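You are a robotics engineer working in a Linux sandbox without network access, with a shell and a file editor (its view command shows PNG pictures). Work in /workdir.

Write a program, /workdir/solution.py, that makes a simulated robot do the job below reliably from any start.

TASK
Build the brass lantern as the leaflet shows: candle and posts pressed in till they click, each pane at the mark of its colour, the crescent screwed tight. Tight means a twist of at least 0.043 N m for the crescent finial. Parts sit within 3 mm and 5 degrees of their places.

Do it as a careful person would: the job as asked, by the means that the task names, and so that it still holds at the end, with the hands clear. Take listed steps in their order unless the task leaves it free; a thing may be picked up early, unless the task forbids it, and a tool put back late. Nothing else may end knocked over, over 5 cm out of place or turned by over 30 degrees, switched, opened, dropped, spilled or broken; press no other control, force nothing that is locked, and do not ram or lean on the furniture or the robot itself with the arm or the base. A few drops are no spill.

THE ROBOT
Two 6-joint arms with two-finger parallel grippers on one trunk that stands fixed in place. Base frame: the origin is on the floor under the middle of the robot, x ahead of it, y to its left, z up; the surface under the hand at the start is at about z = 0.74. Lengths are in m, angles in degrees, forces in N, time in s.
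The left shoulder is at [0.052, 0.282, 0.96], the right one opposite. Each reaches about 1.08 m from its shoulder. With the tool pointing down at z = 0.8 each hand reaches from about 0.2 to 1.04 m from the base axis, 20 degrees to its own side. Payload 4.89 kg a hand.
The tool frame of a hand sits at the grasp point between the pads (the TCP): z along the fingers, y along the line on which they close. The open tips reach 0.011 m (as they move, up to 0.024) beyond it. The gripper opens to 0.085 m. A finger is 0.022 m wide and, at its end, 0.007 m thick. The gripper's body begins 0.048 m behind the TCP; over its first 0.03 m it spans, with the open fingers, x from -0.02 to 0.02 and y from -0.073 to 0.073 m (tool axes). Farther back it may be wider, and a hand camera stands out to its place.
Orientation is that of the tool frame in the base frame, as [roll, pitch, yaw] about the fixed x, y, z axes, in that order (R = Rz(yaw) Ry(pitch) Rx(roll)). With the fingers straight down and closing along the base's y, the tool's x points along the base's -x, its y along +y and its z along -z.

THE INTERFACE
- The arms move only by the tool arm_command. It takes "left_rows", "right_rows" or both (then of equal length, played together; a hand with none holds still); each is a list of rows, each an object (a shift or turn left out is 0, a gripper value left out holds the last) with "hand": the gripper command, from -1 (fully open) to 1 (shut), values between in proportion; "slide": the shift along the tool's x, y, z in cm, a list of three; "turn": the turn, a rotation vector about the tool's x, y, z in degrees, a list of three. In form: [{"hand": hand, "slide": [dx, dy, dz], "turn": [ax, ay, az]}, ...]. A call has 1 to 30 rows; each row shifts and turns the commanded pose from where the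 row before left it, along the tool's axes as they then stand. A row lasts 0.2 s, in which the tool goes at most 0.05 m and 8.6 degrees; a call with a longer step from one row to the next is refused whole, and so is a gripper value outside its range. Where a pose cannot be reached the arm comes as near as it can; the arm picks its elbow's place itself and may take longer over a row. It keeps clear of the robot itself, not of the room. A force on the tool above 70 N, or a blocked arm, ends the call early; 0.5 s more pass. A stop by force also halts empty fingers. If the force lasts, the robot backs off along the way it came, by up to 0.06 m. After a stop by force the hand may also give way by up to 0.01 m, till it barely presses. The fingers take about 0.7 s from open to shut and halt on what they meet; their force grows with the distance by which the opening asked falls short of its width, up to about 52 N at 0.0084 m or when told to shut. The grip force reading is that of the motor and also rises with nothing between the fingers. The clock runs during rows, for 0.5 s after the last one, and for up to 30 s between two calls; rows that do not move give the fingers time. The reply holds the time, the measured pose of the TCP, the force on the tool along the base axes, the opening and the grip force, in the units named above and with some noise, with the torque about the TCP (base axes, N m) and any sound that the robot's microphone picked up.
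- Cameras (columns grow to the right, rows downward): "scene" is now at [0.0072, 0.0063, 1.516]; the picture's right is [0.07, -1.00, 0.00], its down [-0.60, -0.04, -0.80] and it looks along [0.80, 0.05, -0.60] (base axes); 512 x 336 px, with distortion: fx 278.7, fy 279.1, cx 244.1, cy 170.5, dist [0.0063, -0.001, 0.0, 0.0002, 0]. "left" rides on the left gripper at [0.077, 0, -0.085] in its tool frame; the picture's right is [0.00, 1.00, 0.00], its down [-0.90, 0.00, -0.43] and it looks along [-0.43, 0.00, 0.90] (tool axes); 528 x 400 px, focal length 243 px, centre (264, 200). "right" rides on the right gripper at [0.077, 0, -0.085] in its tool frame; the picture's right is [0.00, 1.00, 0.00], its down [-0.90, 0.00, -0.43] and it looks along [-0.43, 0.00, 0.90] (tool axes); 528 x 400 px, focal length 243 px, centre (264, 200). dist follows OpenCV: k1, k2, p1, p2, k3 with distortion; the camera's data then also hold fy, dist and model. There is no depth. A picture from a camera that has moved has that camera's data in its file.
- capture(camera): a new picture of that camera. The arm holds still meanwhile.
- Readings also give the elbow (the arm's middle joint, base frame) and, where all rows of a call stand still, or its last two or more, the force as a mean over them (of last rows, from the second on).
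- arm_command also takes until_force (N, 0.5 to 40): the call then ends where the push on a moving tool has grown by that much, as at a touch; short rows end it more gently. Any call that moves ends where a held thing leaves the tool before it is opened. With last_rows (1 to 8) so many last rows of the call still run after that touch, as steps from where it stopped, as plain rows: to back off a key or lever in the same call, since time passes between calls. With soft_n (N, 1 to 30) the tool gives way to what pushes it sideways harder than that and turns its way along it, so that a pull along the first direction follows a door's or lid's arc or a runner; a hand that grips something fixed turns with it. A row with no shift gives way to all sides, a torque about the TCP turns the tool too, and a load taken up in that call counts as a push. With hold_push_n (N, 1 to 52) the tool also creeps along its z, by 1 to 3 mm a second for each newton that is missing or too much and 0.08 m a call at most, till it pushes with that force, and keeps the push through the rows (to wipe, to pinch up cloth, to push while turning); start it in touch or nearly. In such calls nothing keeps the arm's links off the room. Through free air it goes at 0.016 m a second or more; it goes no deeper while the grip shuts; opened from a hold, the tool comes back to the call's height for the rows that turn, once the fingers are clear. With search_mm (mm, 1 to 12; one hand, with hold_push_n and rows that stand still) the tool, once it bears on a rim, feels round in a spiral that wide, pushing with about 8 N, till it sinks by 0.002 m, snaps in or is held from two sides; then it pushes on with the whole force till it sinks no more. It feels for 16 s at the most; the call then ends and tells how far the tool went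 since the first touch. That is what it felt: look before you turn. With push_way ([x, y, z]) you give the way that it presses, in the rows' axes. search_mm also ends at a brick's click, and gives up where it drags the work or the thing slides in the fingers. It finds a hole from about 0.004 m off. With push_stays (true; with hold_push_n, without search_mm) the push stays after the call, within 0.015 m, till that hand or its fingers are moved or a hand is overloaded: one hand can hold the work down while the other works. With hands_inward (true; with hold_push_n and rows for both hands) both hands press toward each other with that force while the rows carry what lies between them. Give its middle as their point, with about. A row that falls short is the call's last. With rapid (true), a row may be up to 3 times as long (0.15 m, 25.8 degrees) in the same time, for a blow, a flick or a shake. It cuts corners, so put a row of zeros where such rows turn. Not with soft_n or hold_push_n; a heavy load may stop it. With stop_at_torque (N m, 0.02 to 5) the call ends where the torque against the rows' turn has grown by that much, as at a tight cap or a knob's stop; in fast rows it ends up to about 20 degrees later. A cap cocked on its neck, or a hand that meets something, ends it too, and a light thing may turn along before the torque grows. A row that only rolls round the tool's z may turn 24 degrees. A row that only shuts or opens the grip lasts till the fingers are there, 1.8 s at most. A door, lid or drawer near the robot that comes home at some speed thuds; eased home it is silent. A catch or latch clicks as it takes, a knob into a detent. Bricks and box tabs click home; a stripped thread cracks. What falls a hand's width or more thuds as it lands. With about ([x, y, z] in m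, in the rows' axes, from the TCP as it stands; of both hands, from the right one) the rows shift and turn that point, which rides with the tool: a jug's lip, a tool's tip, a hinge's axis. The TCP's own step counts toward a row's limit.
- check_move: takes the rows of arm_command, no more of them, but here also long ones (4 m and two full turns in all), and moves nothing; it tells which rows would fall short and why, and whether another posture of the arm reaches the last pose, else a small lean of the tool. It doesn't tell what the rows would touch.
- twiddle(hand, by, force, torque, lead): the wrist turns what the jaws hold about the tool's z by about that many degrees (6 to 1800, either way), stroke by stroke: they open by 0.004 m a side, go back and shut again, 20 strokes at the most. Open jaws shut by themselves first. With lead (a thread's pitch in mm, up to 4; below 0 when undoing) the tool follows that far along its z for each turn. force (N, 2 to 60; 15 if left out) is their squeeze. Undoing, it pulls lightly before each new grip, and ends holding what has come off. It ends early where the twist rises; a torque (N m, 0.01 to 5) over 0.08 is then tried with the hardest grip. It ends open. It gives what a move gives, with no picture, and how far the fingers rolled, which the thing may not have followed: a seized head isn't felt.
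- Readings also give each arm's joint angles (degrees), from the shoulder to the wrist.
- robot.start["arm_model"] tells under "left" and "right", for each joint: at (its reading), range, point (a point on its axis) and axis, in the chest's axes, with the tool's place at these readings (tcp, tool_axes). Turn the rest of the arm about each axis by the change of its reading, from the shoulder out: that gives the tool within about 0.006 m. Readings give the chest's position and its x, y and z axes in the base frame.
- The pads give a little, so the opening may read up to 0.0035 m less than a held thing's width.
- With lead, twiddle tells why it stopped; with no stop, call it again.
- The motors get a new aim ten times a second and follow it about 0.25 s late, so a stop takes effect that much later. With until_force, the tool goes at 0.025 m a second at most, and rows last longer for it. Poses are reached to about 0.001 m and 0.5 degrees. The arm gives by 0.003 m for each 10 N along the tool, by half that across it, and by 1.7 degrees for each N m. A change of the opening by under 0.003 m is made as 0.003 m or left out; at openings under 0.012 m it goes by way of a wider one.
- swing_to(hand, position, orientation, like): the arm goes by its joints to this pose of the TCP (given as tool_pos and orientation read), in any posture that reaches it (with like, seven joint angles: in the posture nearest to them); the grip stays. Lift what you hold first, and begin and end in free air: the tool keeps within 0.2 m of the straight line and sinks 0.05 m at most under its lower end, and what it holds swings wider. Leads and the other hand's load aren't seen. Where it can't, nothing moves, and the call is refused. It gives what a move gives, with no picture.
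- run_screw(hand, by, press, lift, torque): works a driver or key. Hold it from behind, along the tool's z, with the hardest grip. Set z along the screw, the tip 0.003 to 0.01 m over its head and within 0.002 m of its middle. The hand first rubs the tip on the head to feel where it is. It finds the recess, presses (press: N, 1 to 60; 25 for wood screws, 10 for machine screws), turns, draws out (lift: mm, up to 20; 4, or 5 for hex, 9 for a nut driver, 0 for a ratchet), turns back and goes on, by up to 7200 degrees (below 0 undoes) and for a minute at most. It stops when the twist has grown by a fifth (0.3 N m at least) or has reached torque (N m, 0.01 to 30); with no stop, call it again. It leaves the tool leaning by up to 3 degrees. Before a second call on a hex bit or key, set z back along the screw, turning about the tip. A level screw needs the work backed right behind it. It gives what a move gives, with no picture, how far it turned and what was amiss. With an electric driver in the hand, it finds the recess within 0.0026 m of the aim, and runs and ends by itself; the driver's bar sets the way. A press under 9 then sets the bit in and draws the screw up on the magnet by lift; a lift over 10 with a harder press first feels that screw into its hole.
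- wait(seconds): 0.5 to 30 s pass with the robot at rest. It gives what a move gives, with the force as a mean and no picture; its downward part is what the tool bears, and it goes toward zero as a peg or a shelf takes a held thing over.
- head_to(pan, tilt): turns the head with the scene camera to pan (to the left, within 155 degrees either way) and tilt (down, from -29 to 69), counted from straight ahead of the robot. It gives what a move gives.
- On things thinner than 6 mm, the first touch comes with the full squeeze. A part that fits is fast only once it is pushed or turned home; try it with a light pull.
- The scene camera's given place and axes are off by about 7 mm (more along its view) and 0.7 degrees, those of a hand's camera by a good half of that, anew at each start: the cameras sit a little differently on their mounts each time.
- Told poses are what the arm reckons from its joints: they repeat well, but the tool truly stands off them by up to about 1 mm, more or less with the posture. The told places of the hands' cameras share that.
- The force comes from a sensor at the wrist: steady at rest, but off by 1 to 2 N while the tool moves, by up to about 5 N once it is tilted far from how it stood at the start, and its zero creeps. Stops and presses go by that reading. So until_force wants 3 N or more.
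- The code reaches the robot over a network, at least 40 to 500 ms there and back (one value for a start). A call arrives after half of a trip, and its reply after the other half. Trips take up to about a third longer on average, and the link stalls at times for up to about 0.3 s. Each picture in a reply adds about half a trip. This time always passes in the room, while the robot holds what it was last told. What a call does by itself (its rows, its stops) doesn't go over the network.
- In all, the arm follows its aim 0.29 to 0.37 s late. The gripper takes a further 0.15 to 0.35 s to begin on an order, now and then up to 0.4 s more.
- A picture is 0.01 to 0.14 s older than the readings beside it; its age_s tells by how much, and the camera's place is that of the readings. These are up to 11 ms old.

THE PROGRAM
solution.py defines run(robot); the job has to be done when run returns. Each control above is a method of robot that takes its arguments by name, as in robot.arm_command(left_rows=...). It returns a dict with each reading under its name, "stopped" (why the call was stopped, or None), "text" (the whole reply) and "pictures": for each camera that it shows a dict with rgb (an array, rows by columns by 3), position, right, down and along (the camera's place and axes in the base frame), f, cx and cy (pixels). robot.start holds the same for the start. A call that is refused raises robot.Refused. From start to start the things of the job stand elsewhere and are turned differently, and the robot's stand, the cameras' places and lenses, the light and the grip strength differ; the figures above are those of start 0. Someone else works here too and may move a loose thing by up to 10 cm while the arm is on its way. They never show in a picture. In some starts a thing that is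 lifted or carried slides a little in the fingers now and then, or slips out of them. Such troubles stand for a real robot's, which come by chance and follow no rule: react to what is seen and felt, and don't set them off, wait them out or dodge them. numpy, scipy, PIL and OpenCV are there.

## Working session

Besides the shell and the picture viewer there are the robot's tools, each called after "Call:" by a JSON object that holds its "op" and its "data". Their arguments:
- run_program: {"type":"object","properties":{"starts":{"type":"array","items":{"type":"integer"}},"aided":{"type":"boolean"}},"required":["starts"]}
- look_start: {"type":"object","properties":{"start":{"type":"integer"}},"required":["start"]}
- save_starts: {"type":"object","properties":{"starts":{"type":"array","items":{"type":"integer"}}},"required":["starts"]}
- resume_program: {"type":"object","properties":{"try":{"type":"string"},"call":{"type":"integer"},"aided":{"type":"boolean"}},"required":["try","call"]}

Start 0 reads:
clock: 0.0
left_tool_pos: [0.6108, 0.2541, 1.0495]
left_orientation: [-180.0, 0.1, -180.0]
left_ft_force: [0.0, 0.0, 0.0]
left_ft_torque: [0.0, 0.0, 0.0]
left_width: 0.0852
left_finger_force: 0.0
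left_joint angles: [3.3, 10.4, 0.0, 92.5, 102.9, 90.0, 3.2]
left_elbow: [0.1359, 0.409, 1.3779]
right_tool_pos: [0.665, -0.2573, 1.0213]
right_orientation: [-180.0, 0.0, -180.0]
right_ft_force: [0.0, 0.0, 0.0]
right_ft_torque: [0.0, 0.0, 0.0]
right_width: 0.0852
right_finger_force: 0.0
right_joint angles: [2.7, 18.3, 0.0, 86.5, 104.8, 90.0, 2.7]
right_elbow: [0.193, -0.407, 1.3641]
chest position: [-0.0001, -0.0, 0.96]
chest axes: [[1.0, -0.0002, 0.0], [0.0002, 1.0, 0.0], [0.0, 0.0, 1.0]]
head pan, tilt: [3.9, 36.9]
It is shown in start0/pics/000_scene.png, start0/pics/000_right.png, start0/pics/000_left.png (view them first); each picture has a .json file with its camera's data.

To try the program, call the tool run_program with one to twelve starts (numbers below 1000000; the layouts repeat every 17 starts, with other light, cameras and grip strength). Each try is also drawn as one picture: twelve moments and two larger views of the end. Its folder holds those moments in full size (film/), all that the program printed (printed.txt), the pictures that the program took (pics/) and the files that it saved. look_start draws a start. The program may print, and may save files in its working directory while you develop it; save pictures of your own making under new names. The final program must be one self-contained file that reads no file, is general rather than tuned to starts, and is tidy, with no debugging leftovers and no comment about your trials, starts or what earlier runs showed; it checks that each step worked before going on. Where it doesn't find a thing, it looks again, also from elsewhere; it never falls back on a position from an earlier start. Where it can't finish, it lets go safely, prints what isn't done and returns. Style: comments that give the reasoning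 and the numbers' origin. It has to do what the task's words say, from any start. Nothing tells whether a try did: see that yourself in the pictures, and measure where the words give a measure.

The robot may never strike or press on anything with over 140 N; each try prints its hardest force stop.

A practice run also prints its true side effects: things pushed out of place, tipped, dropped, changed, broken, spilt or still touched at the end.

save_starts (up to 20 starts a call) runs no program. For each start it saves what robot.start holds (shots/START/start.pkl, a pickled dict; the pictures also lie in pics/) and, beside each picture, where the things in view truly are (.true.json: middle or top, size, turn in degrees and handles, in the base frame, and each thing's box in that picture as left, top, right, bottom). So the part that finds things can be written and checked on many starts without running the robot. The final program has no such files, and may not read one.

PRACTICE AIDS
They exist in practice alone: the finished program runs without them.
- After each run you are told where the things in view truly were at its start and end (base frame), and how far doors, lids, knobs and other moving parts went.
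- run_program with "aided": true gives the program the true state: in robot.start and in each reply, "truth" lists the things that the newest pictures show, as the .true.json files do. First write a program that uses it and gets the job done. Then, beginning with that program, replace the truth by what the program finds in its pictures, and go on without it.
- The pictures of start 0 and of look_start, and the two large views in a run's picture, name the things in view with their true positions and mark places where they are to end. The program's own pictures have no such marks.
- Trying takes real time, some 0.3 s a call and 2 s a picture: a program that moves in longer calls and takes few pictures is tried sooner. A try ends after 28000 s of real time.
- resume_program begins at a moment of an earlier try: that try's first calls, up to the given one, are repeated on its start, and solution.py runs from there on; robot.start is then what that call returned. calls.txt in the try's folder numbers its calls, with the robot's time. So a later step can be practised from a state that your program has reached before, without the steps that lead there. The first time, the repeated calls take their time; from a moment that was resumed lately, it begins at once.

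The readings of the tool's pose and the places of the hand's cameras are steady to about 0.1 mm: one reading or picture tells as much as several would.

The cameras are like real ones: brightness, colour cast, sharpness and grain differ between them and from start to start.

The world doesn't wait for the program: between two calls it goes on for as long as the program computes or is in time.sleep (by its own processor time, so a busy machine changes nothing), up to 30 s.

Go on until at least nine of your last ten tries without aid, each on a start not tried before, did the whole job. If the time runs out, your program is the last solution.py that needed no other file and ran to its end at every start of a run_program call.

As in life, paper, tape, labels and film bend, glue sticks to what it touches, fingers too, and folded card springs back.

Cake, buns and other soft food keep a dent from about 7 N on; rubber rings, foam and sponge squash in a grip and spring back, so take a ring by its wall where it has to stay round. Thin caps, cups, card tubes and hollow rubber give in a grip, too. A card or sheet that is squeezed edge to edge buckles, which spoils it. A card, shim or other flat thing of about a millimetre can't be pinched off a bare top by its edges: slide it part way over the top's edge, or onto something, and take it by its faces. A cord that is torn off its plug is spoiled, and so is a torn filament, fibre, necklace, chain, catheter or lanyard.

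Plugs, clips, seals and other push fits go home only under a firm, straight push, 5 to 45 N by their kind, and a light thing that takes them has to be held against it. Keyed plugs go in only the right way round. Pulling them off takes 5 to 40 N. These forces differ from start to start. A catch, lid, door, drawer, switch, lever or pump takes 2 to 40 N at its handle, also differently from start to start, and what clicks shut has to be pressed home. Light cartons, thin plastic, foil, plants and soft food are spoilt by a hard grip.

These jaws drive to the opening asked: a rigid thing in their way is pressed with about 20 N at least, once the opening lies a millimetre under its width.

```bash
cd /workdir; ls -laR . | head -50; cat start0/pics/*.json; nproc; free -g; python3 -V; python3 -c "import cv2, scipy, numpy; print(cv2.__version__, scipy.__version__, numpy.__version__)"; pip list 2>/dev/null
```

```text
.:
total 16
drwxr-xr-x  4 agent agent 4096 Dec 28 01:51 .
drwxr-xr-x 22 root  root  4096 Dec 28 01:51 ..
drwxr-xr-x  2 agent agent 4096 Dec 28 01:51 pics
drwxr-xr-x  3 agent agent 4096 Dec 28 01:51 start0

./pics:
total 8
drwxr-xr-x 2 agent agent 4096 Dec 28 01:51 .
drwxr-xr-x 4 agent agent 4096 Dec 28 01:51 ..

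./start0:
total 12
drwxr-xr-x 3 agent agent 4096 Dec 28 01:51 .
drwxr-xr-x 4 agent agent 4096 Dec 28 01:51 ..
drwxr-xr-x 2 agent agent 4096 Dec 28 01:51 pics

./start0/pics:
total 884
drwxr-xr-x 2 agent agent   4096 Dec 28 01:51 .
drwxr-xr-x 3 agent agent   4096 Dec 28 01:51 ..
-rw-r--r-- 1 agent agent    196 Jan  1  1970 000_left.json
-rw-r--r-- 1 agent agent 329281 Jan  1  1970 000_left.png
-rw-r--r-- 1 agent agent    197 Jan  1  1970 000_right.json
-rw-r--r-- 1 agent agent 287165 Jan  1  1970 000_right.png
-rw-r--r-- 1 agent agent    270 Jan  1  1970 000_scene.json
-rw-r--r-- 1 agent agent 261319 Jan  1  1970 000_scene.png
{"position": [0.5337, 0.2542, 1.1331], "right": [0.0006, 1.0, -0.0016], "down": [0.9023, 0.0002, 0.4312], "along": [0.4312, -0.0017, -0.9023], "f": 243.0, "cx": 264.0, "cy": 200.0, "age_s": 0.056}{"position": [0.5873, -0.2575, 1.106], "right": [-0.0002, 1.0, -0.0008], "down": [0.9031, 0.0006, 0.4295], "along": [0.4295, -0.0007, -0.9031], "f": 243.0, "cx": 264.0, "cy": 200.0, "age_s": 0.025}{"position": [0.0072, 0.0063, 1.516], "right": [0.0675, -0.9977, 0.0], "down": [-0.5995, -0.0406, -0.7994], "along": [0.7976, 0.054, -0.6008], "f": 278.7, "cx": 244.1, "cy": 170.5, "fy": 279.1, "dist": [0.0063, -0.001, 0.0, 0.0002, 0], "model": "radial", "age_s": 0.042}2
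               total        used        free      shared  buff/cache   available
Mem:               3           0           3           0           0           3
Swap:              0           0           0
Python 3.13.15
4.12.0 1.16.1 2.3.5
```

View /workdir/start0/pics/000_scene.png

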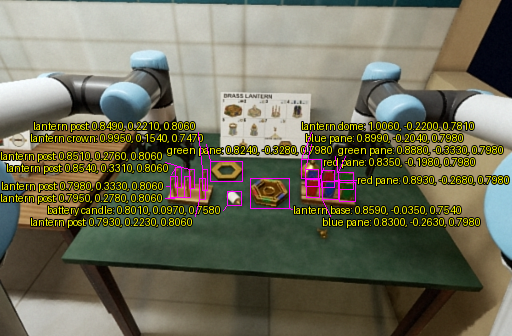

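View /workdir/start0/pics/000_right.png

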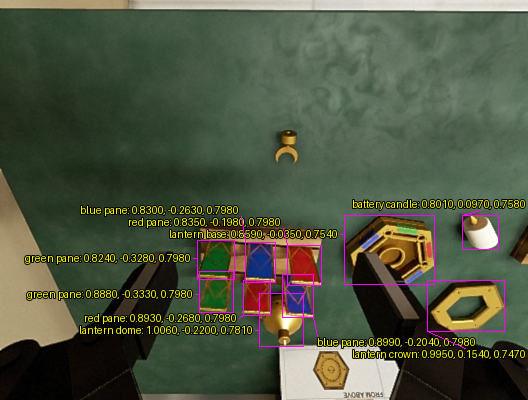

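View /workdir/start0/pics/000_left.png

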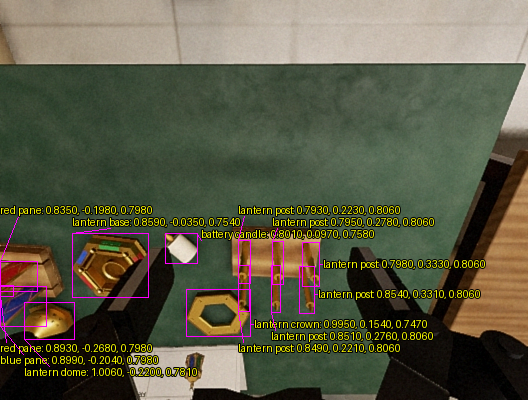

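Call:
{"op": "save_starts", "data": {"starts": [0,1,2,3,4,5,6,7,8,9,10,11,12,13,14,15,16]}}

```text
shots/0: start.pkl, pics/000_scene.true.json, pics/000_right.true.json, pics/000_left.true.json
shots/1: start.pkl, pics/000_scene.true.json, pics/000_right.true.json, pics/000_left.true.json
shots/2: start.pkl, pics/000_scene.true.json, pics/000_right.true.json, pics/000_left.true.json
shots/3: start.pkl, pics/000_scene.true.json, pics/000_right.true.json, pics/000_left.true.json
shots/4: start.pkl, pics/000_scene.true.json, pics/000_right.true.json, pics/000_left.true.json
shots/5: start.pkl, pics/000_scene.true.json, pics/000_right.true.json, pics/000_left.true.json
shots/6: start.pkl, pics/000_scene.true.json, pics/000_right.true.json, pics/000_left.true.json
shots/7: start.pkl, pics/000_scene.true.json, pics/000_right.true.json, pics/000_left.true.json
shots/8: start.pkl, pics/000_scene.true.json, pics/000_right.true.json, pics/000_left.true.json
shots/9: start.pkl, pics/000_scene.true.json, pics/000_right.true.json, pics/000_left.true.json
shots/10: start.pkl, pics/000_scene.true.json, pics/000_right.true.json, pics/000_left.true.json
shots/11: start.pkl, pics/000_scene.true.json, pics/000_right.true.json, pics/000_left.true.json
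shots/12: start.pkl, pics/000_scene.true.json, pics/000_right.true.json, pics/000_left.true.json
shots/13: start.pkl, pics/000_scene.true.json, pics/000_right.true.json, pics/000_left.true.json
shots/14: start.pkl, pics/000_scene.true.json, pics/000_right.true.json, pics/000_left.true.json
shots/15: start.pkl, pics/000_scene.true.json, pics/000_right.true.json, pics/000_left.true.json
shots/16: start.pkl, pics/000_scene.true.json, pics/000_right.true.json, pics/000_left.true.json
```

Call:
{"op": "look_start", "data": {"start": 1}}

```text
clock: 0.0
left_tool_pos: [0.6213, 0.2861, 0.9874]
left_orientation: [-180.0, -0.1, 179.9]
left_ft_force: [0.0, 0.0, 0.0]
left_ft_torque: [0.0, 0.0, 0.0]
left_width: 0.0852
left_finger_force: 0.0
left_joint angles: [0.0, 13.2, 0.0, 98.4, 111.5, 90.0, -0.1]
left_elbow: [0.1571, 0.4131, 1.3741]
right_tool_pos: [0.5572, -0.2586, 0.9965]
right_orientation: [-180.0, 0.0, -180.0]
right_ft_force: [0.0, 0.0, 0.0]
right_ft_torque: [0.0, 0.0, 0.0]
right_width: 0.0852
right_finger_force: 0.0
right_joint angles: [3.2, 5.6, 0.0, 106.1, 111.6, 90.0, 3.1]
right_elbow: [0.101, -0.4111, 1.3828]
chest position: [-0.0002, -0.0001, 0.96]
chest axes: [[1.0, -0.0002, 0.0], [0.0002, 1.0, 0.0], [0.0, 0.0, 1.0]]
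head pan, tilt: [16.7, 44.6]
pictures: runs/002_start1/pics/000_scene.png, runs/002_start1/pics/000_right.png, runs/002_start1/pics/000_left.png
```

```bash
cd /workdir; ls -R shots/0 runs; cat shots/0/pics/000_scene.true.json; echo; cat shots/0/pics/000_right.true.json; python3 -c "
import pickle
d=pickle.load(open('shots/0/start.pkl','rb'))
for k,v in d.items():
    if k=='pictures':
        for c,p in v.items(): print(c,{a:(b if a!='rgb' else b.shape) for a,b in p.items()})
    else: print(k,repr(v))
"
```

```text
runs:
002_start1

runs/002_start1:
pics

runs/002_start1/pics:
000_left.json
000_left.png
000_right.json
000_right.png
000_scene.json
000_scene.png

shots/0:
pics
start.pkl

shots/0/pics:
000_left.json
000_left.png
000_left.true.json
000_right.json
000_right.png
000_right.true.json
000_scene.json
000_scene.png
000_scene.true.json
{"time_s": 0.0, "things": [{"name": "lantern base", "centre": [0.859, -0.035, 0.754], "size": [0.159, 0.138, 0.028], "yaw": -99.0, "tilt": 0, "foot_top_z": [0.74, 0.768], "box": [250, 178, 289, 208]}, {"name": "red pane", "centre": [0.835, -0.198, 0.798], "size": [0.041, 0.004, 0.1], "yaw": -95.0, "tilt": 0, "foot_top_z": [0.748, 0.847], "box": [306, 179, 319, 197]}, {"name": "green pane", "centre": [0.888, -0.333, 0.798], "size": [0.041, 0.004, 0.1], "yaw": -95.0, "tilt": 0, "foot_top_z": [0.748, 0.847], "box": [338, 172, 353, 189]}, {"name": "blue pane", "centre": [0.83, -0.263, 0.798], "size": [0.041, 0.004, 0.1], "yaw": -95.0, "tilt": 0, "foot_top_z": [0.748, 0.847], "box": [322, 181, 338, 199]}, {"name": "red pane", "centre": [0.893, -0.268, 0.798], "size": [0.041, 0.004, 0.1], "yaw": -95.0, "tilt": 0, "foot_top_z": [0.748, 0.847], "box": [321, 170, 334, 187]}, {"name": "green pane", "centre": [0.824, -0.328, 0.798], "size":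 [0.041, 0.004, 0.1], "yaw": -95.0, "tilt": 0, "foot_top_z": [0.748, 0.847], "box": [339, 182, 355, 201]}, {"name": "blue pane", "centre": [0.899, -0.204, 0.798], "size": [0.041, 0.004, 0.1], "yaw": -95.0, "tilt": 0, "foot_top_z": [0.748, 0.847], "box": [305, 169, 318, 186]}, {"name": "lantern crown", "centre": [0.995, 0.154, 0.747], "size": [0.143, 0.124, 0.014], "yaw": 96.0, "tilt": 0, "foot_top_z": [0.74, 0.754], "box": [210, 161, 242, 181]}, {"name": "lantern dome", "centre": [1.006, -0.22, 0.781], "size": [0.099, 0.086, 0.083], "yaw": 52.0, "tilt": 0, "foot_top_z": [0.74, 0.823], "box": [301, 159, 321, 178]}, {"name": "battery candle", "centre": [0.801, 0.097, 0.758], "size": [0.036, 0.036, 0.063], "yaw": -140.0, "tilt": 90, "foot_top_z": [0.74, 0.776], "box": [227, 191, 241, 205]}, {"name": "lantern post", "centre": [0.798, 0.333, 0.806], "size": [0.013, 0.013, 0.113], "yaw": -93.0, "tilt": 0, "foot_top_z": [0.75, 0.863], "box": [170, 176, 177, 197]}, {"name": "lantern post", "centre": [0.795, 0.278, 0.806], "size": [0.013, 0.013, 0.113], "yaw": -93.0, "tilt": 0, "foot_top_z": [0.75, 0.863], "box": [184, 176, 190, 197]}, {"name": "lantern post", "centre": [0.793, 0.223, 0.806], "size": [0.013, 0.013, 0.113], "yaw": -93.0, "tilt": 0, "foot_top_z": [0.75, 0.863], "box": [199, 178, 205, 199]}, {"name": "lantern post", "centre": [0.854, 0.331, 0.806], "size": [0.013, 0.013, 0.113], "yaw": -93.0, "tilt": 0, "foot_top_z": [0.75, 0.863], "box": [175, 167, 181, 187]}, {"name": "lantern post", "centre": [0.851, 0.276, 0.806], "size": [0.013, 0.013, 0.113], "yaw": -93.0, "tilt": 0, "foot_top_z": [0.75, 0.863], "box": [189, 169, 194, 188]}, {"name": "lantern post", "centre": [0.849, 0.221, 0.806], "size": [0.013, 0.013, 0.113], "yaw": -93.0, "tilt": 0, "foot_top_z": [0.75, 0.863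], "box": [202, 169, 207, 190]}]}
{"time_s": 0.0, "things": [{"name": "lantern base", "centre": [0.859, -0.035, 0.754], "size": [0.159, 0.138, 0.028], "yaw": -99.0, "tilt": 0, "foot_top_z": [0.74, 0.768], "box": [344, 215, 434, 284]}, {"name": "red pane", "centre": [0.835, -0.198, 0.798], "size": [0.041, 0.004, 0.1], "yaw": -95.0, "tilt": 0, "foot_top_z": [0.748, 0.847], "box": [287, 245, 321, 285]}, {"name": "green pane", "centre": [0.888, -0.333, 0.798], "size": [0.041, 0.004, 0.1], "yaw": -95.0, "tilt": 0, "foot_top_z": [0.748, 0.847], "box": [199, 271, 233, 312]}, {"name": "blue pane", "centre": [0.83, -0.263, 0.798], "size": [0.041, 0.004, 0.1], "yaw": -95.0, "tilt": 0, "foot_top_z": [0.748, 0.847], "box": [245, 242, 275, 282]}, {"name": "red pane", "centre": [0.893, -0.268, 0.798], "size": [0.041, 0.004, 0.1], "yaw": -95.0, "tilt": 0, "foot_top_z": [0.748, 0.847], "box": [243, 280, 270, 315]}, {"name": "green pane", "centre": [0.824, -0.328, 0.798], "size": [0.041, 0.004, 0.1], "yaw": -95.0, "tilt": 0, "foot_top_z": [0.748, 0.847], "box": [197, 240, 234, 279]}, {"name": "blue pane", "centre": [0.899, -0.204, 0.798], "size": [0.041, 0.004, 0.1], "yaw": -95.0, "tilt": 0, "foot_top_z": [0.748, 0.847], "box": [282, 274, 313, 317]}, {"name": "lantern crown", "centre": [0.995, 0.154, 0.747], "size": [0.143, 0.124, 0.014], "yaw": 96.0, "tilt": 0, "foot_top_z": [0.74, 0.754], "box": [427, 280, 504, 331]}, {"name": "lantern dome", "centre": [1.006, -0.22, 0.781], "size": [0.099, 0.086, 0.083], "yaw": 52.0, "tilt": 0, "foot_top_z": [0.74, 0.823], "box": [259, 293, 303, 346]}, {"name": "battery candle", "centre": [0.801, 0.097, 0.758], "size": [0.036, 0.036, 0.063], "yaw": -140.0, "tilt": 90, "foot_top_z": [0.74, 0.776], "box": [462, 215, 498, 249]}, {"name": "lantern post",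 "centre": [0.798, 0.333, 0.806], "size": [0.013, 0.013, 0.113], "yaw": -93.0, "tilt": 0, "foot_top_z": [0.75, 0.863]}, {"name": "lantern post", "centre": [0.795, 0.278, 0.806], "size": [0.013, 0.013, 0.113], "yaw": -93.0, "tilt": 0, "foot_top_z": [0.75, 0.863]}, {"name": "lantern post", "centre": [0.793, 0.223, 0.806], "size": [0.013, 0.013, 0.113], "yaw": -93.0, "tilt": 0, "foot_top_z": [0.75, 0.863]}, {"name": "lantern post", "centre": [0.854, 0.331, 0.806], "size": [0.013, 0.013, 0.113], "yaw": -93.0, "tilt": 0, "foot_top_z": [0.75, 0.863]}, {"name": "lantern post", "centre": [0.851, 0.276, 0.806], "size": [0.013, 0.013, 0.113], "yaw": -93.0, "tilt": 0, "foot_top_z": [0.75, 0.863]}, {"name": "lantern post", "centre": [0.849, 0.221, 0.806], "size": [0.013, 0.013, 0.113], "yaw": -93.0, "tilt": 0, "foot_top_z": [0.75, 0.863]}]}stopped None
text 'clock: 0.0\nleft_tool_pos: [0.6108, 0.2541, 1.0495]\nleft_orientation: [-180.0, 0.1, -180.0]\nleft_ft_force: [0.0, 0.0, 0.0]\nleft_ft_torque: [0.0, 0.0, 0.0]\nleft_width: 0.0852\nleft_finger_force: 0.0\nleft_joint angles: [3.3, 10.4, 0.0, 92.5, 102.9, 90.0, 3.2]\nleft_elbow: [0.1359, 0.409, 1.3779]\nright_tool_pos: [0.665, -0.2573, 1.0213]\nright_orientation: [-180.0, 0.0, -180.0]\nright_ft_force: [0.0, 0.0, 0.0]\nright_ft_torque: [0.0, 0.0, 0.0]\nright_width: 0.0852\nright_finger_force: 0.0\nright_joint angles: [2.7, 18.3, 0.0, 86.5, 104.8, 90.0, 2.7]\nright_elbow: [0.193, -0.407, 1.3641]\nchest position: [-0.0001, -0.0, 0.96]\nchest axes: [[1.0, -0.0002, 0.0], [0.0002, 1.0, 0.0], [0.0, 0.0, 1.0]]\nhead pan, tilt: [3.9, 36.9]'
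clock 0.0
left_tool_pos [0.6108, 0.2541, 1.0495]
left_orientation [-180.0, 0.1, -180.0]
left_ft_force [0.0, 0.0, 0.0]
left_ft_torque [0.0, 0.0, 0.0]
left_width 0.0852
left_finger_force 0.0
left_joint angles [3.3, 10.4, 0.0, 92.5, 102.9, 90.0, 3.2]
left_elbow [0.1359, 0.409, 1.3779]
right_tool_pos [0.665, -0.2573, 1.0213]
right_orientation [-180.0, 0.0, -180.0]
right_ft_force [0.0, 0.0, 0.0]
right_ft_torque [0.0, 0.0, 0.0]
right_width 0.0852
right_finger_force 0.0
right_joint angles [2.7, 18.3, 0.0, 86.5, 104.8, 90.0, 2.7]
right_elbow [0.193, -0.407, 1.3641]
chest position [-0.0001, -0.0, 0.96]
chest axes [[1.0, -0.0002, 0.0], [0.0002, 1.0, 0.0], [0.0, 0.0, 1.0]]
head pan, tilt [3.9, 36.9]
scene {'position': array([0.0072, 0.0063, 1.516 ]), 'right': array([ 0.0675, -0.9977,  0.    ]), 'down': array([-0.5995, -0.0406, -0.7994]), 'along': array([ 0.7976,  0.054 , -0.6008]), 'f': 278.7, 'cx': 244.1, 'cy': 170.5, 'fy': 279.1, 'dist': array([ 0.0063, -0.001 ,  0.    ,  0.0002,  0.    ]), 'model': 'radial', 'age_s': 0.042, 'rgb': (336, 512, 3)}
right {'position': array([ 0.5873, -0.2575,  1.106 ]), 'right': array([-2.e-04,  1.e+00, -8.e-04]), 'down': array([9.031e-01, 6.000e-04, 4.295e-01]), 'along': array([ 4.295e-01, -7.000e-04, -9.031e-01]), 'f': 243.0, 'cx': 264.0, 'cy': 200.0, 'age_s': 0.025, 'rgb': (400, 528, 3)}
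left {'position': array([0.5337, 0.2542, 1.1331]), 'right': array([ 6.0e-04,  1.0e+00, -1.6e-03]), 'down': array([9.023e-01, 2.000e-04, 4.312e-01]), 'along': array([ 0.4312, -0.0017, -0.9023]), 'f': 243.0, 'cx': 264.0, 'cy': 200.0, 'age_s': 0.056, 'rgb': (400, 528, 3)}
arm_model {'left': {'at': [3.26, 10.36, 0.0, 92.45, 102.93, 89.96, 3.22], 'range': [[-170.0, 170.0], [-95.0, 112.0], [0.0, 0.0], [2.0, 164.0], [-66.0, 273.0], [-170.0, 170.0], [-175.0, 175.0]], 'point': [[0.06, 0.42, 0.0], [0.0522, 0.2822, 0.0], [0.0522, 0.2822, 0.0], [0.1359, 0.4087, 0.4181], [0.5176, 0.387, 0.3311], [0.5104, 0.2602, 0.3311], [0.6104, 0.2544, 0.2313]], 'axis': [[0.0, 0.0, -1.0], [0.0568, 0.9984, 0.0], [0.0, 0.0, 0.0], [0.0568, 0.9984, 0.0], [-0.0568, -0.9984, 0.0], [0.9984, -0.0568, 0.0019], [-0.0019, 0.0008, 1.0]], 'slides': [False, False, False, False, False, False, False], 'tcp': [0.6107, 0.2543, 0.0893], 'tool_axes': [[-1.0, 0.0006, -0.0019], [0.0006, 1.0, -0.0008], [0.0019, -0.0008, -1.0]]}, 'right': {'at': [2.71, 18.27, 0.0, 86.54, 104.83, 90.0, 2.71], 'range': [[-170.0, 170.0], [-95.0, 112.0], [0.0, 0.0], [2.0, 164.0], [-66.0, 273.0], [-170.0, 170.0], [-175.0, 175.0]], 'point': [[0.06, -0.42, 0.0], [0.0535, -0.2822, 0.0], [0.0535, -0.2822, 0.0], [0.1927, -0.4067, 0.4036], [0.5713, -0.3888, 0.3034], [0.5653, -0.2619, 0.3034], [0.6652, -0.2572, 0.2035]], 'axis': [[0.0, 0.0, 1.0], [-0.0473, 0.9989, 0.0], [0.0, 0.0, 0.0], [-0.0473, 0.9989, 0.0], [0.0473, -0.9989, 0.0], [-0.9989, -0.0473, -0.0004], [0.0004, 0.0001, -1.0]], 'slides': [False, False, False, False, False, False, False], 'tcp': [0.6653, -0.2572, 0.0614], 'tool_axes': [[-1.0, -0.0001, -0.0004], [-0.0001, 1.0, 0.0001], [0.0004, 0.0001, -1.0]]}}
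```

View /workdir/runs/002_start1/pics/000_scene.png

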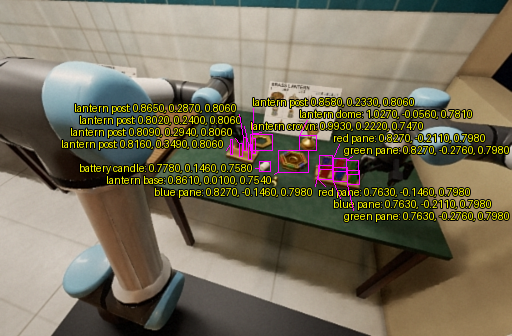

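```bash
cd /workdir; mkdir -p dev view; cat > dev/mont.py <<'E'
import cv2, numpy as np, json, glob
ims=[]
for s in range(17):
    im=cv2.imread(f'shots/{s}/pics/000_scene.png')
    cv2.putText(im,str(s),(5,25),0,1,(0,255,255),2)
    ims.append(im)
ims.append(np.zeros_like(ims[0]))
for k in range(2):
    cv2.imwrite(f'view/m{k}.png',np.vstack([np.hstack(ims[k*9+i*3:k*9+i*3+3]) for i in range(3)]))
for s in range(17):
    T={}
    for c in ['scene','left','right']:
        for t in json.load(open(f'shots/{s}/pics/000_{c}.true.json'))['things']:
            T[(t['name'],tuple(t['centre']))]=t
    print('---',s)
    for (n,c),t in T.items():
        if 'pane' in n or 'post' in n: continue
        print('  ',n,c,t['size'],t['yaw'],t['tilt'],t['foot_top_z'], {k:v for k,v in t.items() if k not in('name','centre','size','yaw','tilt','foot_top_z','box')})
    for kind in ['pane','post']:
        L=[t for (n,c),t in T.items() if kind in n]
        print('  ',kind,len(L),np.mean([t['centre'] for t in L],0).round(3),set(t['yaw'] for t in L),set(tuple(t['size']) for t in L),set(t['tilt'] for t in L), ''.join(t['name'][0] for t in L))
E
python3 dev/mont.py
```

```text
--- 0
   lantern base (0.859, -0.035, 0.754) [0.159, 0.138, 0.028] -99.0 0 [0.74, 0.768] {}
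   lantern crown (0.995, 0.154, 0.747) [0.143, 0.124, 0.014] 96.0 0 [0.74, 0.754] {}
   lantern dome (1.006, -0.22, 0.781) [0.099, 0.086, 0.083] 52.0 0 [0.74, 0.823] {}
   battery candle (0.801, 0.097, 0.758) [0.036, 0.036, 0.063] -140.0 90 [0.74, 0.776] {}
   pane 6 [ 0.861 -0.266  0.798] {-95.0} {(0.041, 0.004, 0.1)} {0} rgbrgb
   post 6 [0.823 0.277 0.806] {-93.0} {(0.013, 0.013, 0.113)} {0} llllll
--- 1
   lantern base (0.861, 0.01, 0.754) [0.159, 0.138, 0.028] -97.0 0 [0.74, 0.768] {}
   lantern crown (0.993, 0.222, 0.747) [0.143, 0.124, 0.014] 84.0 0 [0.74, 0.754] {}
   lantern dome (1.027, -0.056, 0.781) [0.099, 0.086, 0.083] 164.0 0 [0.74, 0.823] {}
   battery candle (0.778, 0.146, 0.758) [0.036, 0.036, 0.063] -27.0 90 [0.74, 0.776] {}
   pane 6 [ 0.795 -0.211  0.798] {-90.0} {(0.041, 0.004, 0.1)} {0} rgbrgb
   post 6 [0.837 0.291 0.806] {-97.0} {(0.013, 0.013, 0.113)} {0} llllll
--- 2
   lantern base (0.843, -0.029, 0.754) [0.159, 0.138, 0.028] -114.0 0 [0.74, 0.768] {}
   lantern crown (1.016, 0.137, 0.747) [0.143, 0.124, 0.014] -87.0 0 [0.74, 0.754] {}
   lantern dome (1.003, -0.039, 0.781) [0.099, 0.086, 0.083] -98.0 0 [0.74, 0.823] {}
   battery candle (0.855, 0.162, 0.758) [0.036, 0.036, 0.063] -85.0 90 [0.74, 0.776] {}
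   pane 6 [ 0.929 -0.264  0.798] {-82.0} {(0.041, 0.004, 0.1)} {0} rgbrgb
   post 6 [0.882 0.319 0.806] {-80.0} {(0.013, 0.013, 0.113)} {0} llllll
--- 3
   lantern base (0.91, -0.183, 0.754) [0.159, 0.138, 0.028] 81.0 0 [0.74, 0.768] {}
   lantern crown (0.989, 0.031, 0.747) [0.143, 0.124, 0.014] -94.0 0 [0.74, 0.754] {}
   lantern dome (1.056, -0.123, 0.781) [0.099, 0.086, 0.083] 84.0 0 [0.74, 0.823] {}
   battery candle (0.697, -0.098, 0.758) [0.036, 0.036, 0.063] -121.0 90 [0.74, 0.776] {}
   pane 6 [ 0.897 -0.448  0.798] {-111.0} {(0.041, 0.004, 0.1)} {0} rgbrgb
   post 6 [0.811 0.132 0.806] {-93.0} {(0.013, 0.013, 0.113)} {0} llllll
--- 4
   lantern base (0.761, -0.079, 0.754) [0.159, 0.138, 0.028] -72.0 0 [0.74, 0.768] {}
   lantern crown (0.952, 0.185, 0.747) [0.143, 0.124, 0.014] -101.0 0 [0.74, 0.754] {}
   lantern dome (0.98, -0.07, 0.781) [0.099, 0.086, 0.083] -46.0 0 [0.74, 0.823] {}
   battery candle (0.789, 0.114, 0.758) [0.036, 0.036, 0.063] -165.0 90 [0.74, 0.776] {}
   pane 6 [ 0.813 -0.305  0.798] {-79.0} {(0.041, 0.004, 0.1)} {0} rgbrgb
   post 6 [0.777 0.256 0.806] {-67.0} {(0.013, 0.013, 0.113)} {0} llllll
--- 5
   lantern base (0.885, -0.07, 0.754) [0.159, 0.138, 0.028] -90.0 0 [0.74, 0.768] {}
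   lantern crown (1.017, 0.232, 0.747) [0.143, 0.124, 0.014] -12.0 0 [0.74, 0.754] {}
   lantern dome (0.946, -0.403, 0.781) [0.099, 0.086, 0.083] 149.0 0 [0.74, 0.823] {}
   battery candle (0.873, 0.065, 0.758) [0.036, 0.036, 0.063] 50.0 90 [0.74, 0.776] {}
   pane 6 [ 0.806 -0.378  0.798] {-93.0} {(0.041, 0.004, 0.1)} {0} rgbrgb
   post 6 [0.831 0.262 0.806] {-107.0} {(0.013, 0.013, 0.113)} {0} llllll
--- 6
   lantern base (0.847, -0.048, 0.754) [0.159, 0.138, 0.028] -178.0 0 [0.74, 0.768] {}
   lantern crown (0.981, 0.14, 0.747) [0.143, 0.124, 0.014] -79.0 0 [0.74, 0.754] {}
   lantern dome (0.985, -0.341, 0.781) [0.099, 0.086, 0.083] -98.0 0 [0.74, 0.823] {}
   battery candle (0.753, 0.128, 0.758) [0.036, 0.036, 0.063] -2.0 90 [0.74, 0.776] {}
   pane 6 [ 0.781 -0.33   0.798] {-114.0} {(0.041, 0.004, 0.1)} {0} rgbrgb
   post 6 [0.767 0.284 0.806] {-73.0} {(0.013, 0.013, 0.113)} {0} llllll
--- 7
   lantern base (0.913, -0.179, 0.754) [0.159, 0.138, 0.028] -145.0 0 [0.74, 0.768] {}
   lantern crown (1.005, 0.018, 0.747) [0.143, 0.124, 0.014] -90.0 0 [0.74, 0.754] {}
   lantern dome (0.734, -0.165, 0.781) [0.099, 0.086, 0.083] -165.0 0 [0.74, 0.823] {}
   battery candle (0.897, 0.077, 0.758) [0.036, 0.036, 0.063] -75.0 90 [0.74, 0.776] {}
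   pane 6 [ 0.88  -0.434  0.798] {-90.0} {(0.041, 0.004, 0.1)} {0} rgbrgb
   post 6 [0.755 0.051 0.806] {-94.0} {(0.013, 0.013, 0.113)} {0} llllll
--- 8
   lantern base (0.882, -0.037, 0.754) [0.159, 0.138, 0.028] 102.0 0 [0.74, 0.768] {}
   lantern crown (1.019, 0.245, 0.747) [0.143, 0.124, 0.014] -62.0 0 [0.74, 0.754] {}
   lantern dome (0.983, -0.313, 0.781) [0.099, 0.086, 0.083] 118.0 0 [0.74, 0.823] {}
   battery candle (0.77, 0.147, 0.758) [0.036, 0.036, 0.063] -74.0 90 [0.74, 0.776] {}
   pane 6 [ 0.805 -0.256  0.798] {-98.0} {(0.041, 0.004, 0.1)} {0} rgbrgb
   post 6 [0.798 0.308 0.806] {-57.0} {(0.013, 0.013, 0.113)} {0} llllll
--- 9
   lantern base (0.855, -0.048, 0.754) [0.159, 0.138, 0.028] -83.0 0 [0.74, 0.768] {}
   lantern crown (1.026, 0.109, 0.747) [0.143, 0.124, 0.014] -93.0 0 [0.74, 0.754] {}
   lantern dome (1.019, -0.072, 0.781) [0.099, 0.086, 0.083] -23.0 0 [0.74, 0.823] {}
   battery candle (0.754, 0.094, 0.758) [0.036, 0.036, 0.063] 50.0 90 [0.74, 0.776] {}
   pane 6 [ 0.862 -0.279  0.798] {-115.0} {(0.041, 0.004, 0.1)} {0} rgbrgb
   post 6 [0.886 0.29  0.806] {-85.0} {(0.013, 0.013, 0.113)} {0} llllll
--- 10
   lantern base (0.844, -0.032, 0.754) [0.159, 0.138, 0.028] 177.0 0 [0.74, 0.768] {}
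   lantern crown (1.009, 0.162, 0.747) [0.143, 0.124, 0.014] -78.0 0 [0.74, 0.754] {}
   lantern dome (1.027, -0.048, 0.781) [0.099, 0.086, 0.083] -63.0 0 [0.74, 0.823] {}
   battery candle (0.873, 0.121, 0.758) [0.036, 0.036, 0.063] 109.0 90 [0.74, 0.776] {}
   pane 6 [ 0.895 -0.245  0.798] {-89.0} {(0.041, 0.004, 0.1)} {0} rgbrgb
   post 6 [0.843 0.306 0.806] {-90.0} {(0.013, 0.013, 0.113)} {0} llllll
--- 11
   lantern base (0.769, 0.04, 0.754) [0.159, 0.138, 0.028] -56.0 0 [0.74, 0.768] {}
   lantern crown (0.997, 0.251, 0.747) [0.143, 0.124, 0.014] -89.0 0 [0.74, 0.754] {}
   lantern dome (1.012, -0.125, 0.781) [0.099, 0.086, 0.083] 151.0 0 [0.74, 0.823] {}
   battery candle (0.865, 0.242, 0.758) [0.036, 0.036, 0.063] 94.0 90 [0.74, 0.776] {}
   pane 6 [ 0.861 -0.189  0.798] {-87.0} {(0.041, 0.004, 0.1)} {0} rgbrgb
   post 6 [0.856 0.392 0.806] {-99.0} {(0.013, 0.013, 0.113)} {0} llllll
--- 12
   lantern base (0.885, -0.02, 0.754) [0.159, 0.138, 0.028] -90.0 0 [0.74, 0.768] {}
   lantern crown (1.013, 0.113, 0.747) [0.143, 0.124, 0.014] -93.0 0 [0.74, 0.754] {}
   lantern dome (1.027, -0.194, 0.781) [0.099, 0.086, 0.083] 3.0 0 [0.74, 0.823] {}
   battery candle (0.756, 0.118, 0.758) [0.036, 0.036, 0.063] -16.0 90 [0.74, 0.776] {}
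   pane 6 [ 0.856 -0.246  0.798] {-109.0} {(0.041, 0.004, 0.1)} {0} rgbrgb
   post 6 [0.925 0.305 0.806] {-100.0} {(0.013, 0.013, 0.113)} {0} llllll
--- 13
   lantern base (0.857, 0.011, 0.754) [0.159, 0.138, 0.028] -86.0 0 [0.74, 0.768] {}
   lantern crown (0.989, 0.194, 0.747) [0.143, 0.124, 0.014] -81.0 0 [0.74, 0.754] {}
   lantern dome (0.994, -0.138, 0.781) [0.099, 0.086, 0.083] 94.0 0 [0.74, 0.823] {}
   battery candle (0.692, 0.068, 0.758) [0.036, 0.036, 0.063] 28.0 90 [0.74, 0.776] {}
   pane 6 [ 0.84  -0.284  0.798] {-77.0} {(0.041, 0.004, 0.1)} {0} rgbrgb
   post 6 [0.81  0.316 0.806] {-98.0} {(0.013, 0.013, 0.113)} {0} llllll
--- 14
   lantern base (0.863, -0.06, 0.754) [0.159, 0.138, 0.028] -94.0 0 [0.74, 0.768] {}
   lantern crown (0.998, 0.132, 0.747) [0.143, 0.124, 0.014] -98.0 0 [0.74, 0.754] {}
   lantern dome (1.01, -0.309, 0.781) [0.099, 0.086, 0.083] 148.0 0 [0.74, 0.823] {}
   battery candle (0.736, 0.021, 0.758) [0.036, 0.036, 0.063] -174.0 90 [0.74, 0.776] {}
   pane 6 [ 0.769 -0.366  0.798] {-73.0} {(0.041, 0.004, 0.1)} {0} rgbrgb
   post 6 [0.827 0.216 0.806] {-118.0} {(0.013, 0.013, 0.113)} {0} llllll
--- 15
   lantern base (0.752, -0.037, 0.754) [0.159, 0.138, 0.028] 85.0 0 [0.74, 0.768] {}
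   lantern crown (0.956, 0.071, 0.747) [0.143, 0.124, 0.014] 174.0 0 [0.74, 0.754] {}
   lantern dome (0.938, -0.264, 0.781) [0.099, 0.086, 0.083] -99.0 0 [0.74, 0.823] {}
   battery candle (0.716, 0.123, 0.758) [0.036, 0.036, 0.063] 101.0 90 [0.74, 0.776] {}
   pane 6 [ 0.767 -0.264  0.798] {-58.0} {(0.041, 0.004, 0.1)} {0} rgbrgb
   post 6 [0.76  0.288 0.806] {-120.0} {(0.013, 0.013, 0.113)} {0} llllll
--- 16
   lantern base (0.767, 0.018, 0.754) [0.159, 0.138, 0.028] 7.0 0 [0.74, 0.768] {}
   lantern crown (1.007, 0.234, 0.747) [0.143, 0.124, 0.014] -89.0 0 [0.74, 0.754] {}
   lantern dome (0.973, -0.01, 0.781) [0.099, 0.086, 0.083] 157.0 0 [0.74, 0.823] {}
   battery candle (0.846, 0.148, 0.758) [0.036, 0.036, 0.063] 111.0 90 [0.74, 0.776] {}
   pane 6 [ 0.917 -0.194  0.798] {-89.0} {(0.041, 0.004, 0.1)} {0} rgbrgb
   post 6 [0.784 0.386 0.806] {-83.0} {(0.013, 0.013, 0.113)} {0} llllll
```

View /workdir/view/m0.png

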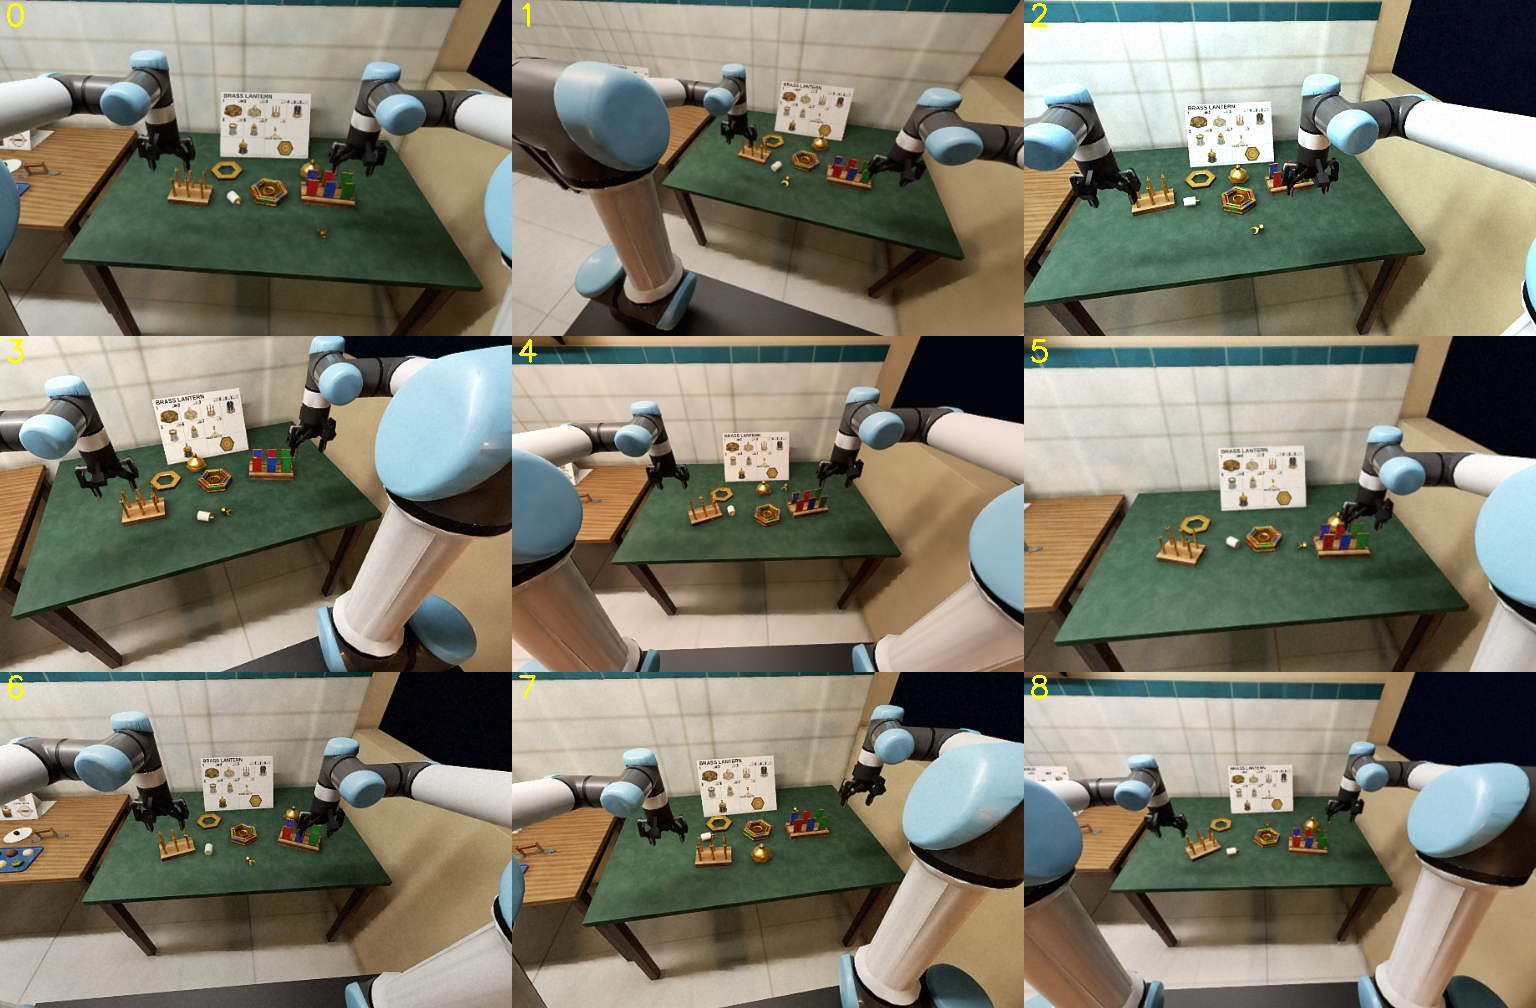

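View /workdir/view/m1.png

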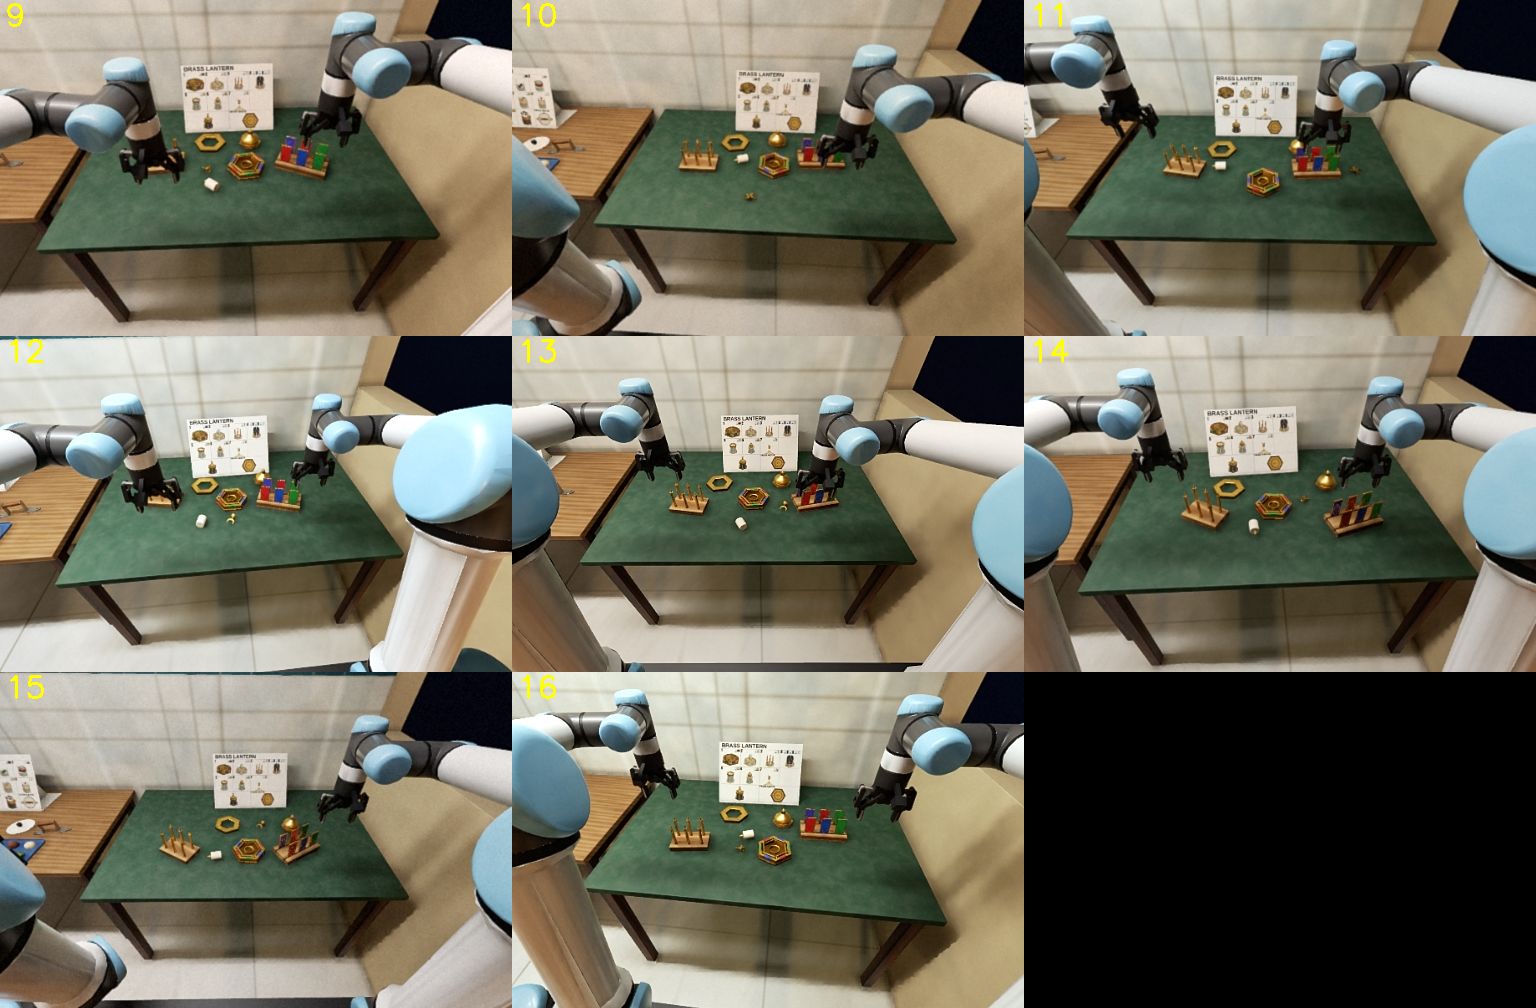

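```bash
cd /workdir; cat > dev/lib0.py <<'E'
import numpy as np, cv2, pickle, json
from scipy.spatial.transform import Rotation as Rot
def Rz(d): return Rot.from_euler('z',d,degrees=True).as_matrix()
def Ry(d): return Rot.from_euler('y',d,degrees=True).as_matrix()
def Rx(d): return Rot.from_euler('x',d,degrees=True).as_matrix()
DOWN=np.diag([-1.,1,-1])
CAM=np.array([.077,0,-.085]); ALONG=np.array([-.43,0,.903])
class Bot:
    def __init__(s,robot):
        s.r=robot; s.last=robot.start; s.n=0
    def pose(s,h):
        return np.array(s.last[h+'_tool_pos']),Rot.from_euler('xyz',s.last[h+'_orientation'],degrees=True).as_matrix()
    def rows(s,h,p,R,step=.045,ang=8,grip=None):
        p0,R0=s.pose(h); p=np.array(p,float)
        rv=Rot.from_matrix(R0.T@R).as_rotvec()
        n=max(1,int(np.ceil(np.linalg.norm(p-p0)/step)),int(np.ceil(np.degrees(np.linalg.norm(rv))/ang)))
        out=[]
        for i in range(n):
            Ri=R0@Rot.from_rotvec(rv*i/n).as_matrix()
            row={'slide':list(map(float,Ri.T@(p-p0)/n*100)),'turn':list(map(float,np.degrees(rv)/n))}
            if grip is not None: row['hand']=grip
            out.append(row)
        return out
    def cmd(s,h,rows,**k):
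        s.last=s.r.arm_command(**{h+'_rows':rows},**k); return s.last
    def go(s,h,p,R=None,step=.045,ang=8,grip=None,**k):
        if R is None: R=s.pose(h)[1]
        rows=s.rows(h,p,R,step,ang,grip)
        for i in range(0,len(rows),30): s.cmd(h,rows[i:i+30],**k)
        q,Q=s.pose(h)
        print('go',h,np.round(p,4),'err mm',np.round((q-p)*1e3,1),'deg',np.degrees(Rot.from_matrix(Q@R.T).as_rotvec()).round(2),s.last['stopped'],'t',s.last['clock'],list(s.last.get('pictures',{})))
        return s.last
    def look(s,h,target,R,dist):
        s.go(h,np.array(target)-R@(CAM+ALONG*dist),R)
    def cap(s,h,name):
        r=s.r.capture(camera=h); s.last={**s.last,**r}
        pickle.dump(r,open(name+'.pkl','wb'))
        return r['pictures'][h]
E
cat dev/lib0.py > solution.py; cat >> solution.py <<'E'
def run(robot):
    b=Bot(robot)
    print(robot.start.get('truth'))
    R=Ry(-40)@DOWN
    b.look('right',[1.16,-0.03,0.86],R,0.26); print(b.last['text']); print(b.last.keys()); b.cap('right','leaf0'); print(b.last['text'])
    for i,(y,z) in enumerate([(0.04,0.90),(-0.09,0.90)]):
        b.look('right',[1.16,y,z],R,0.19); b.cap('right',f'leaf{i+1}')
    b.go('right',[0.85,-0.05,1.0],DOWN)
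    b.look('right',[0.859,-0.035,0.76],DOWN,0.2); b.cap('right','base0')
    V=Ry(25)@DOWN
    b.look('right',[0.859,-0.035,0.76],V,0.17); b.cap('right','base1')
    b.go('right',[0.85,-0.25,1.0],DOWN)
    b.look('right',[0.86,-0.266,0.80],DOWN,0.22); b.cap('right','panes0')
    b.go('right',[0.7,-0.25,1.0],DOWN)
    b.look('right',[0.66,-0.235,0.75],DOWN,0.15); b.cap('right','cres0')
    b.go('right',[0.7,-0.3,1.0],DOWN)
    b.look('left',[0.823,0.277,0.80],DOWN,0.22); b.cap('left','posts0')
    b.go('left',[0.8,0.15,0.95],DOWN)
    b.look('left',[0.801,0.097,0.76],DOWN,0.18); b.cap('left','candle0')
    b.go('left',[0.8,0.15,0.95],DOWN)
    b.look('left',[0.995,0.154,0.75],DOWN,0.2); b.cap('left','crown0')
    b.go('left',[0.7,0.3,1.0],DOWN)
    b.go('right',[0.95,-0.22,1.0],DOWN)
    b.look('right',[1.006,-0.22,0.79],DOWN,0.21); b.cap('right','dome0')
E
```

```text
(no output)
```

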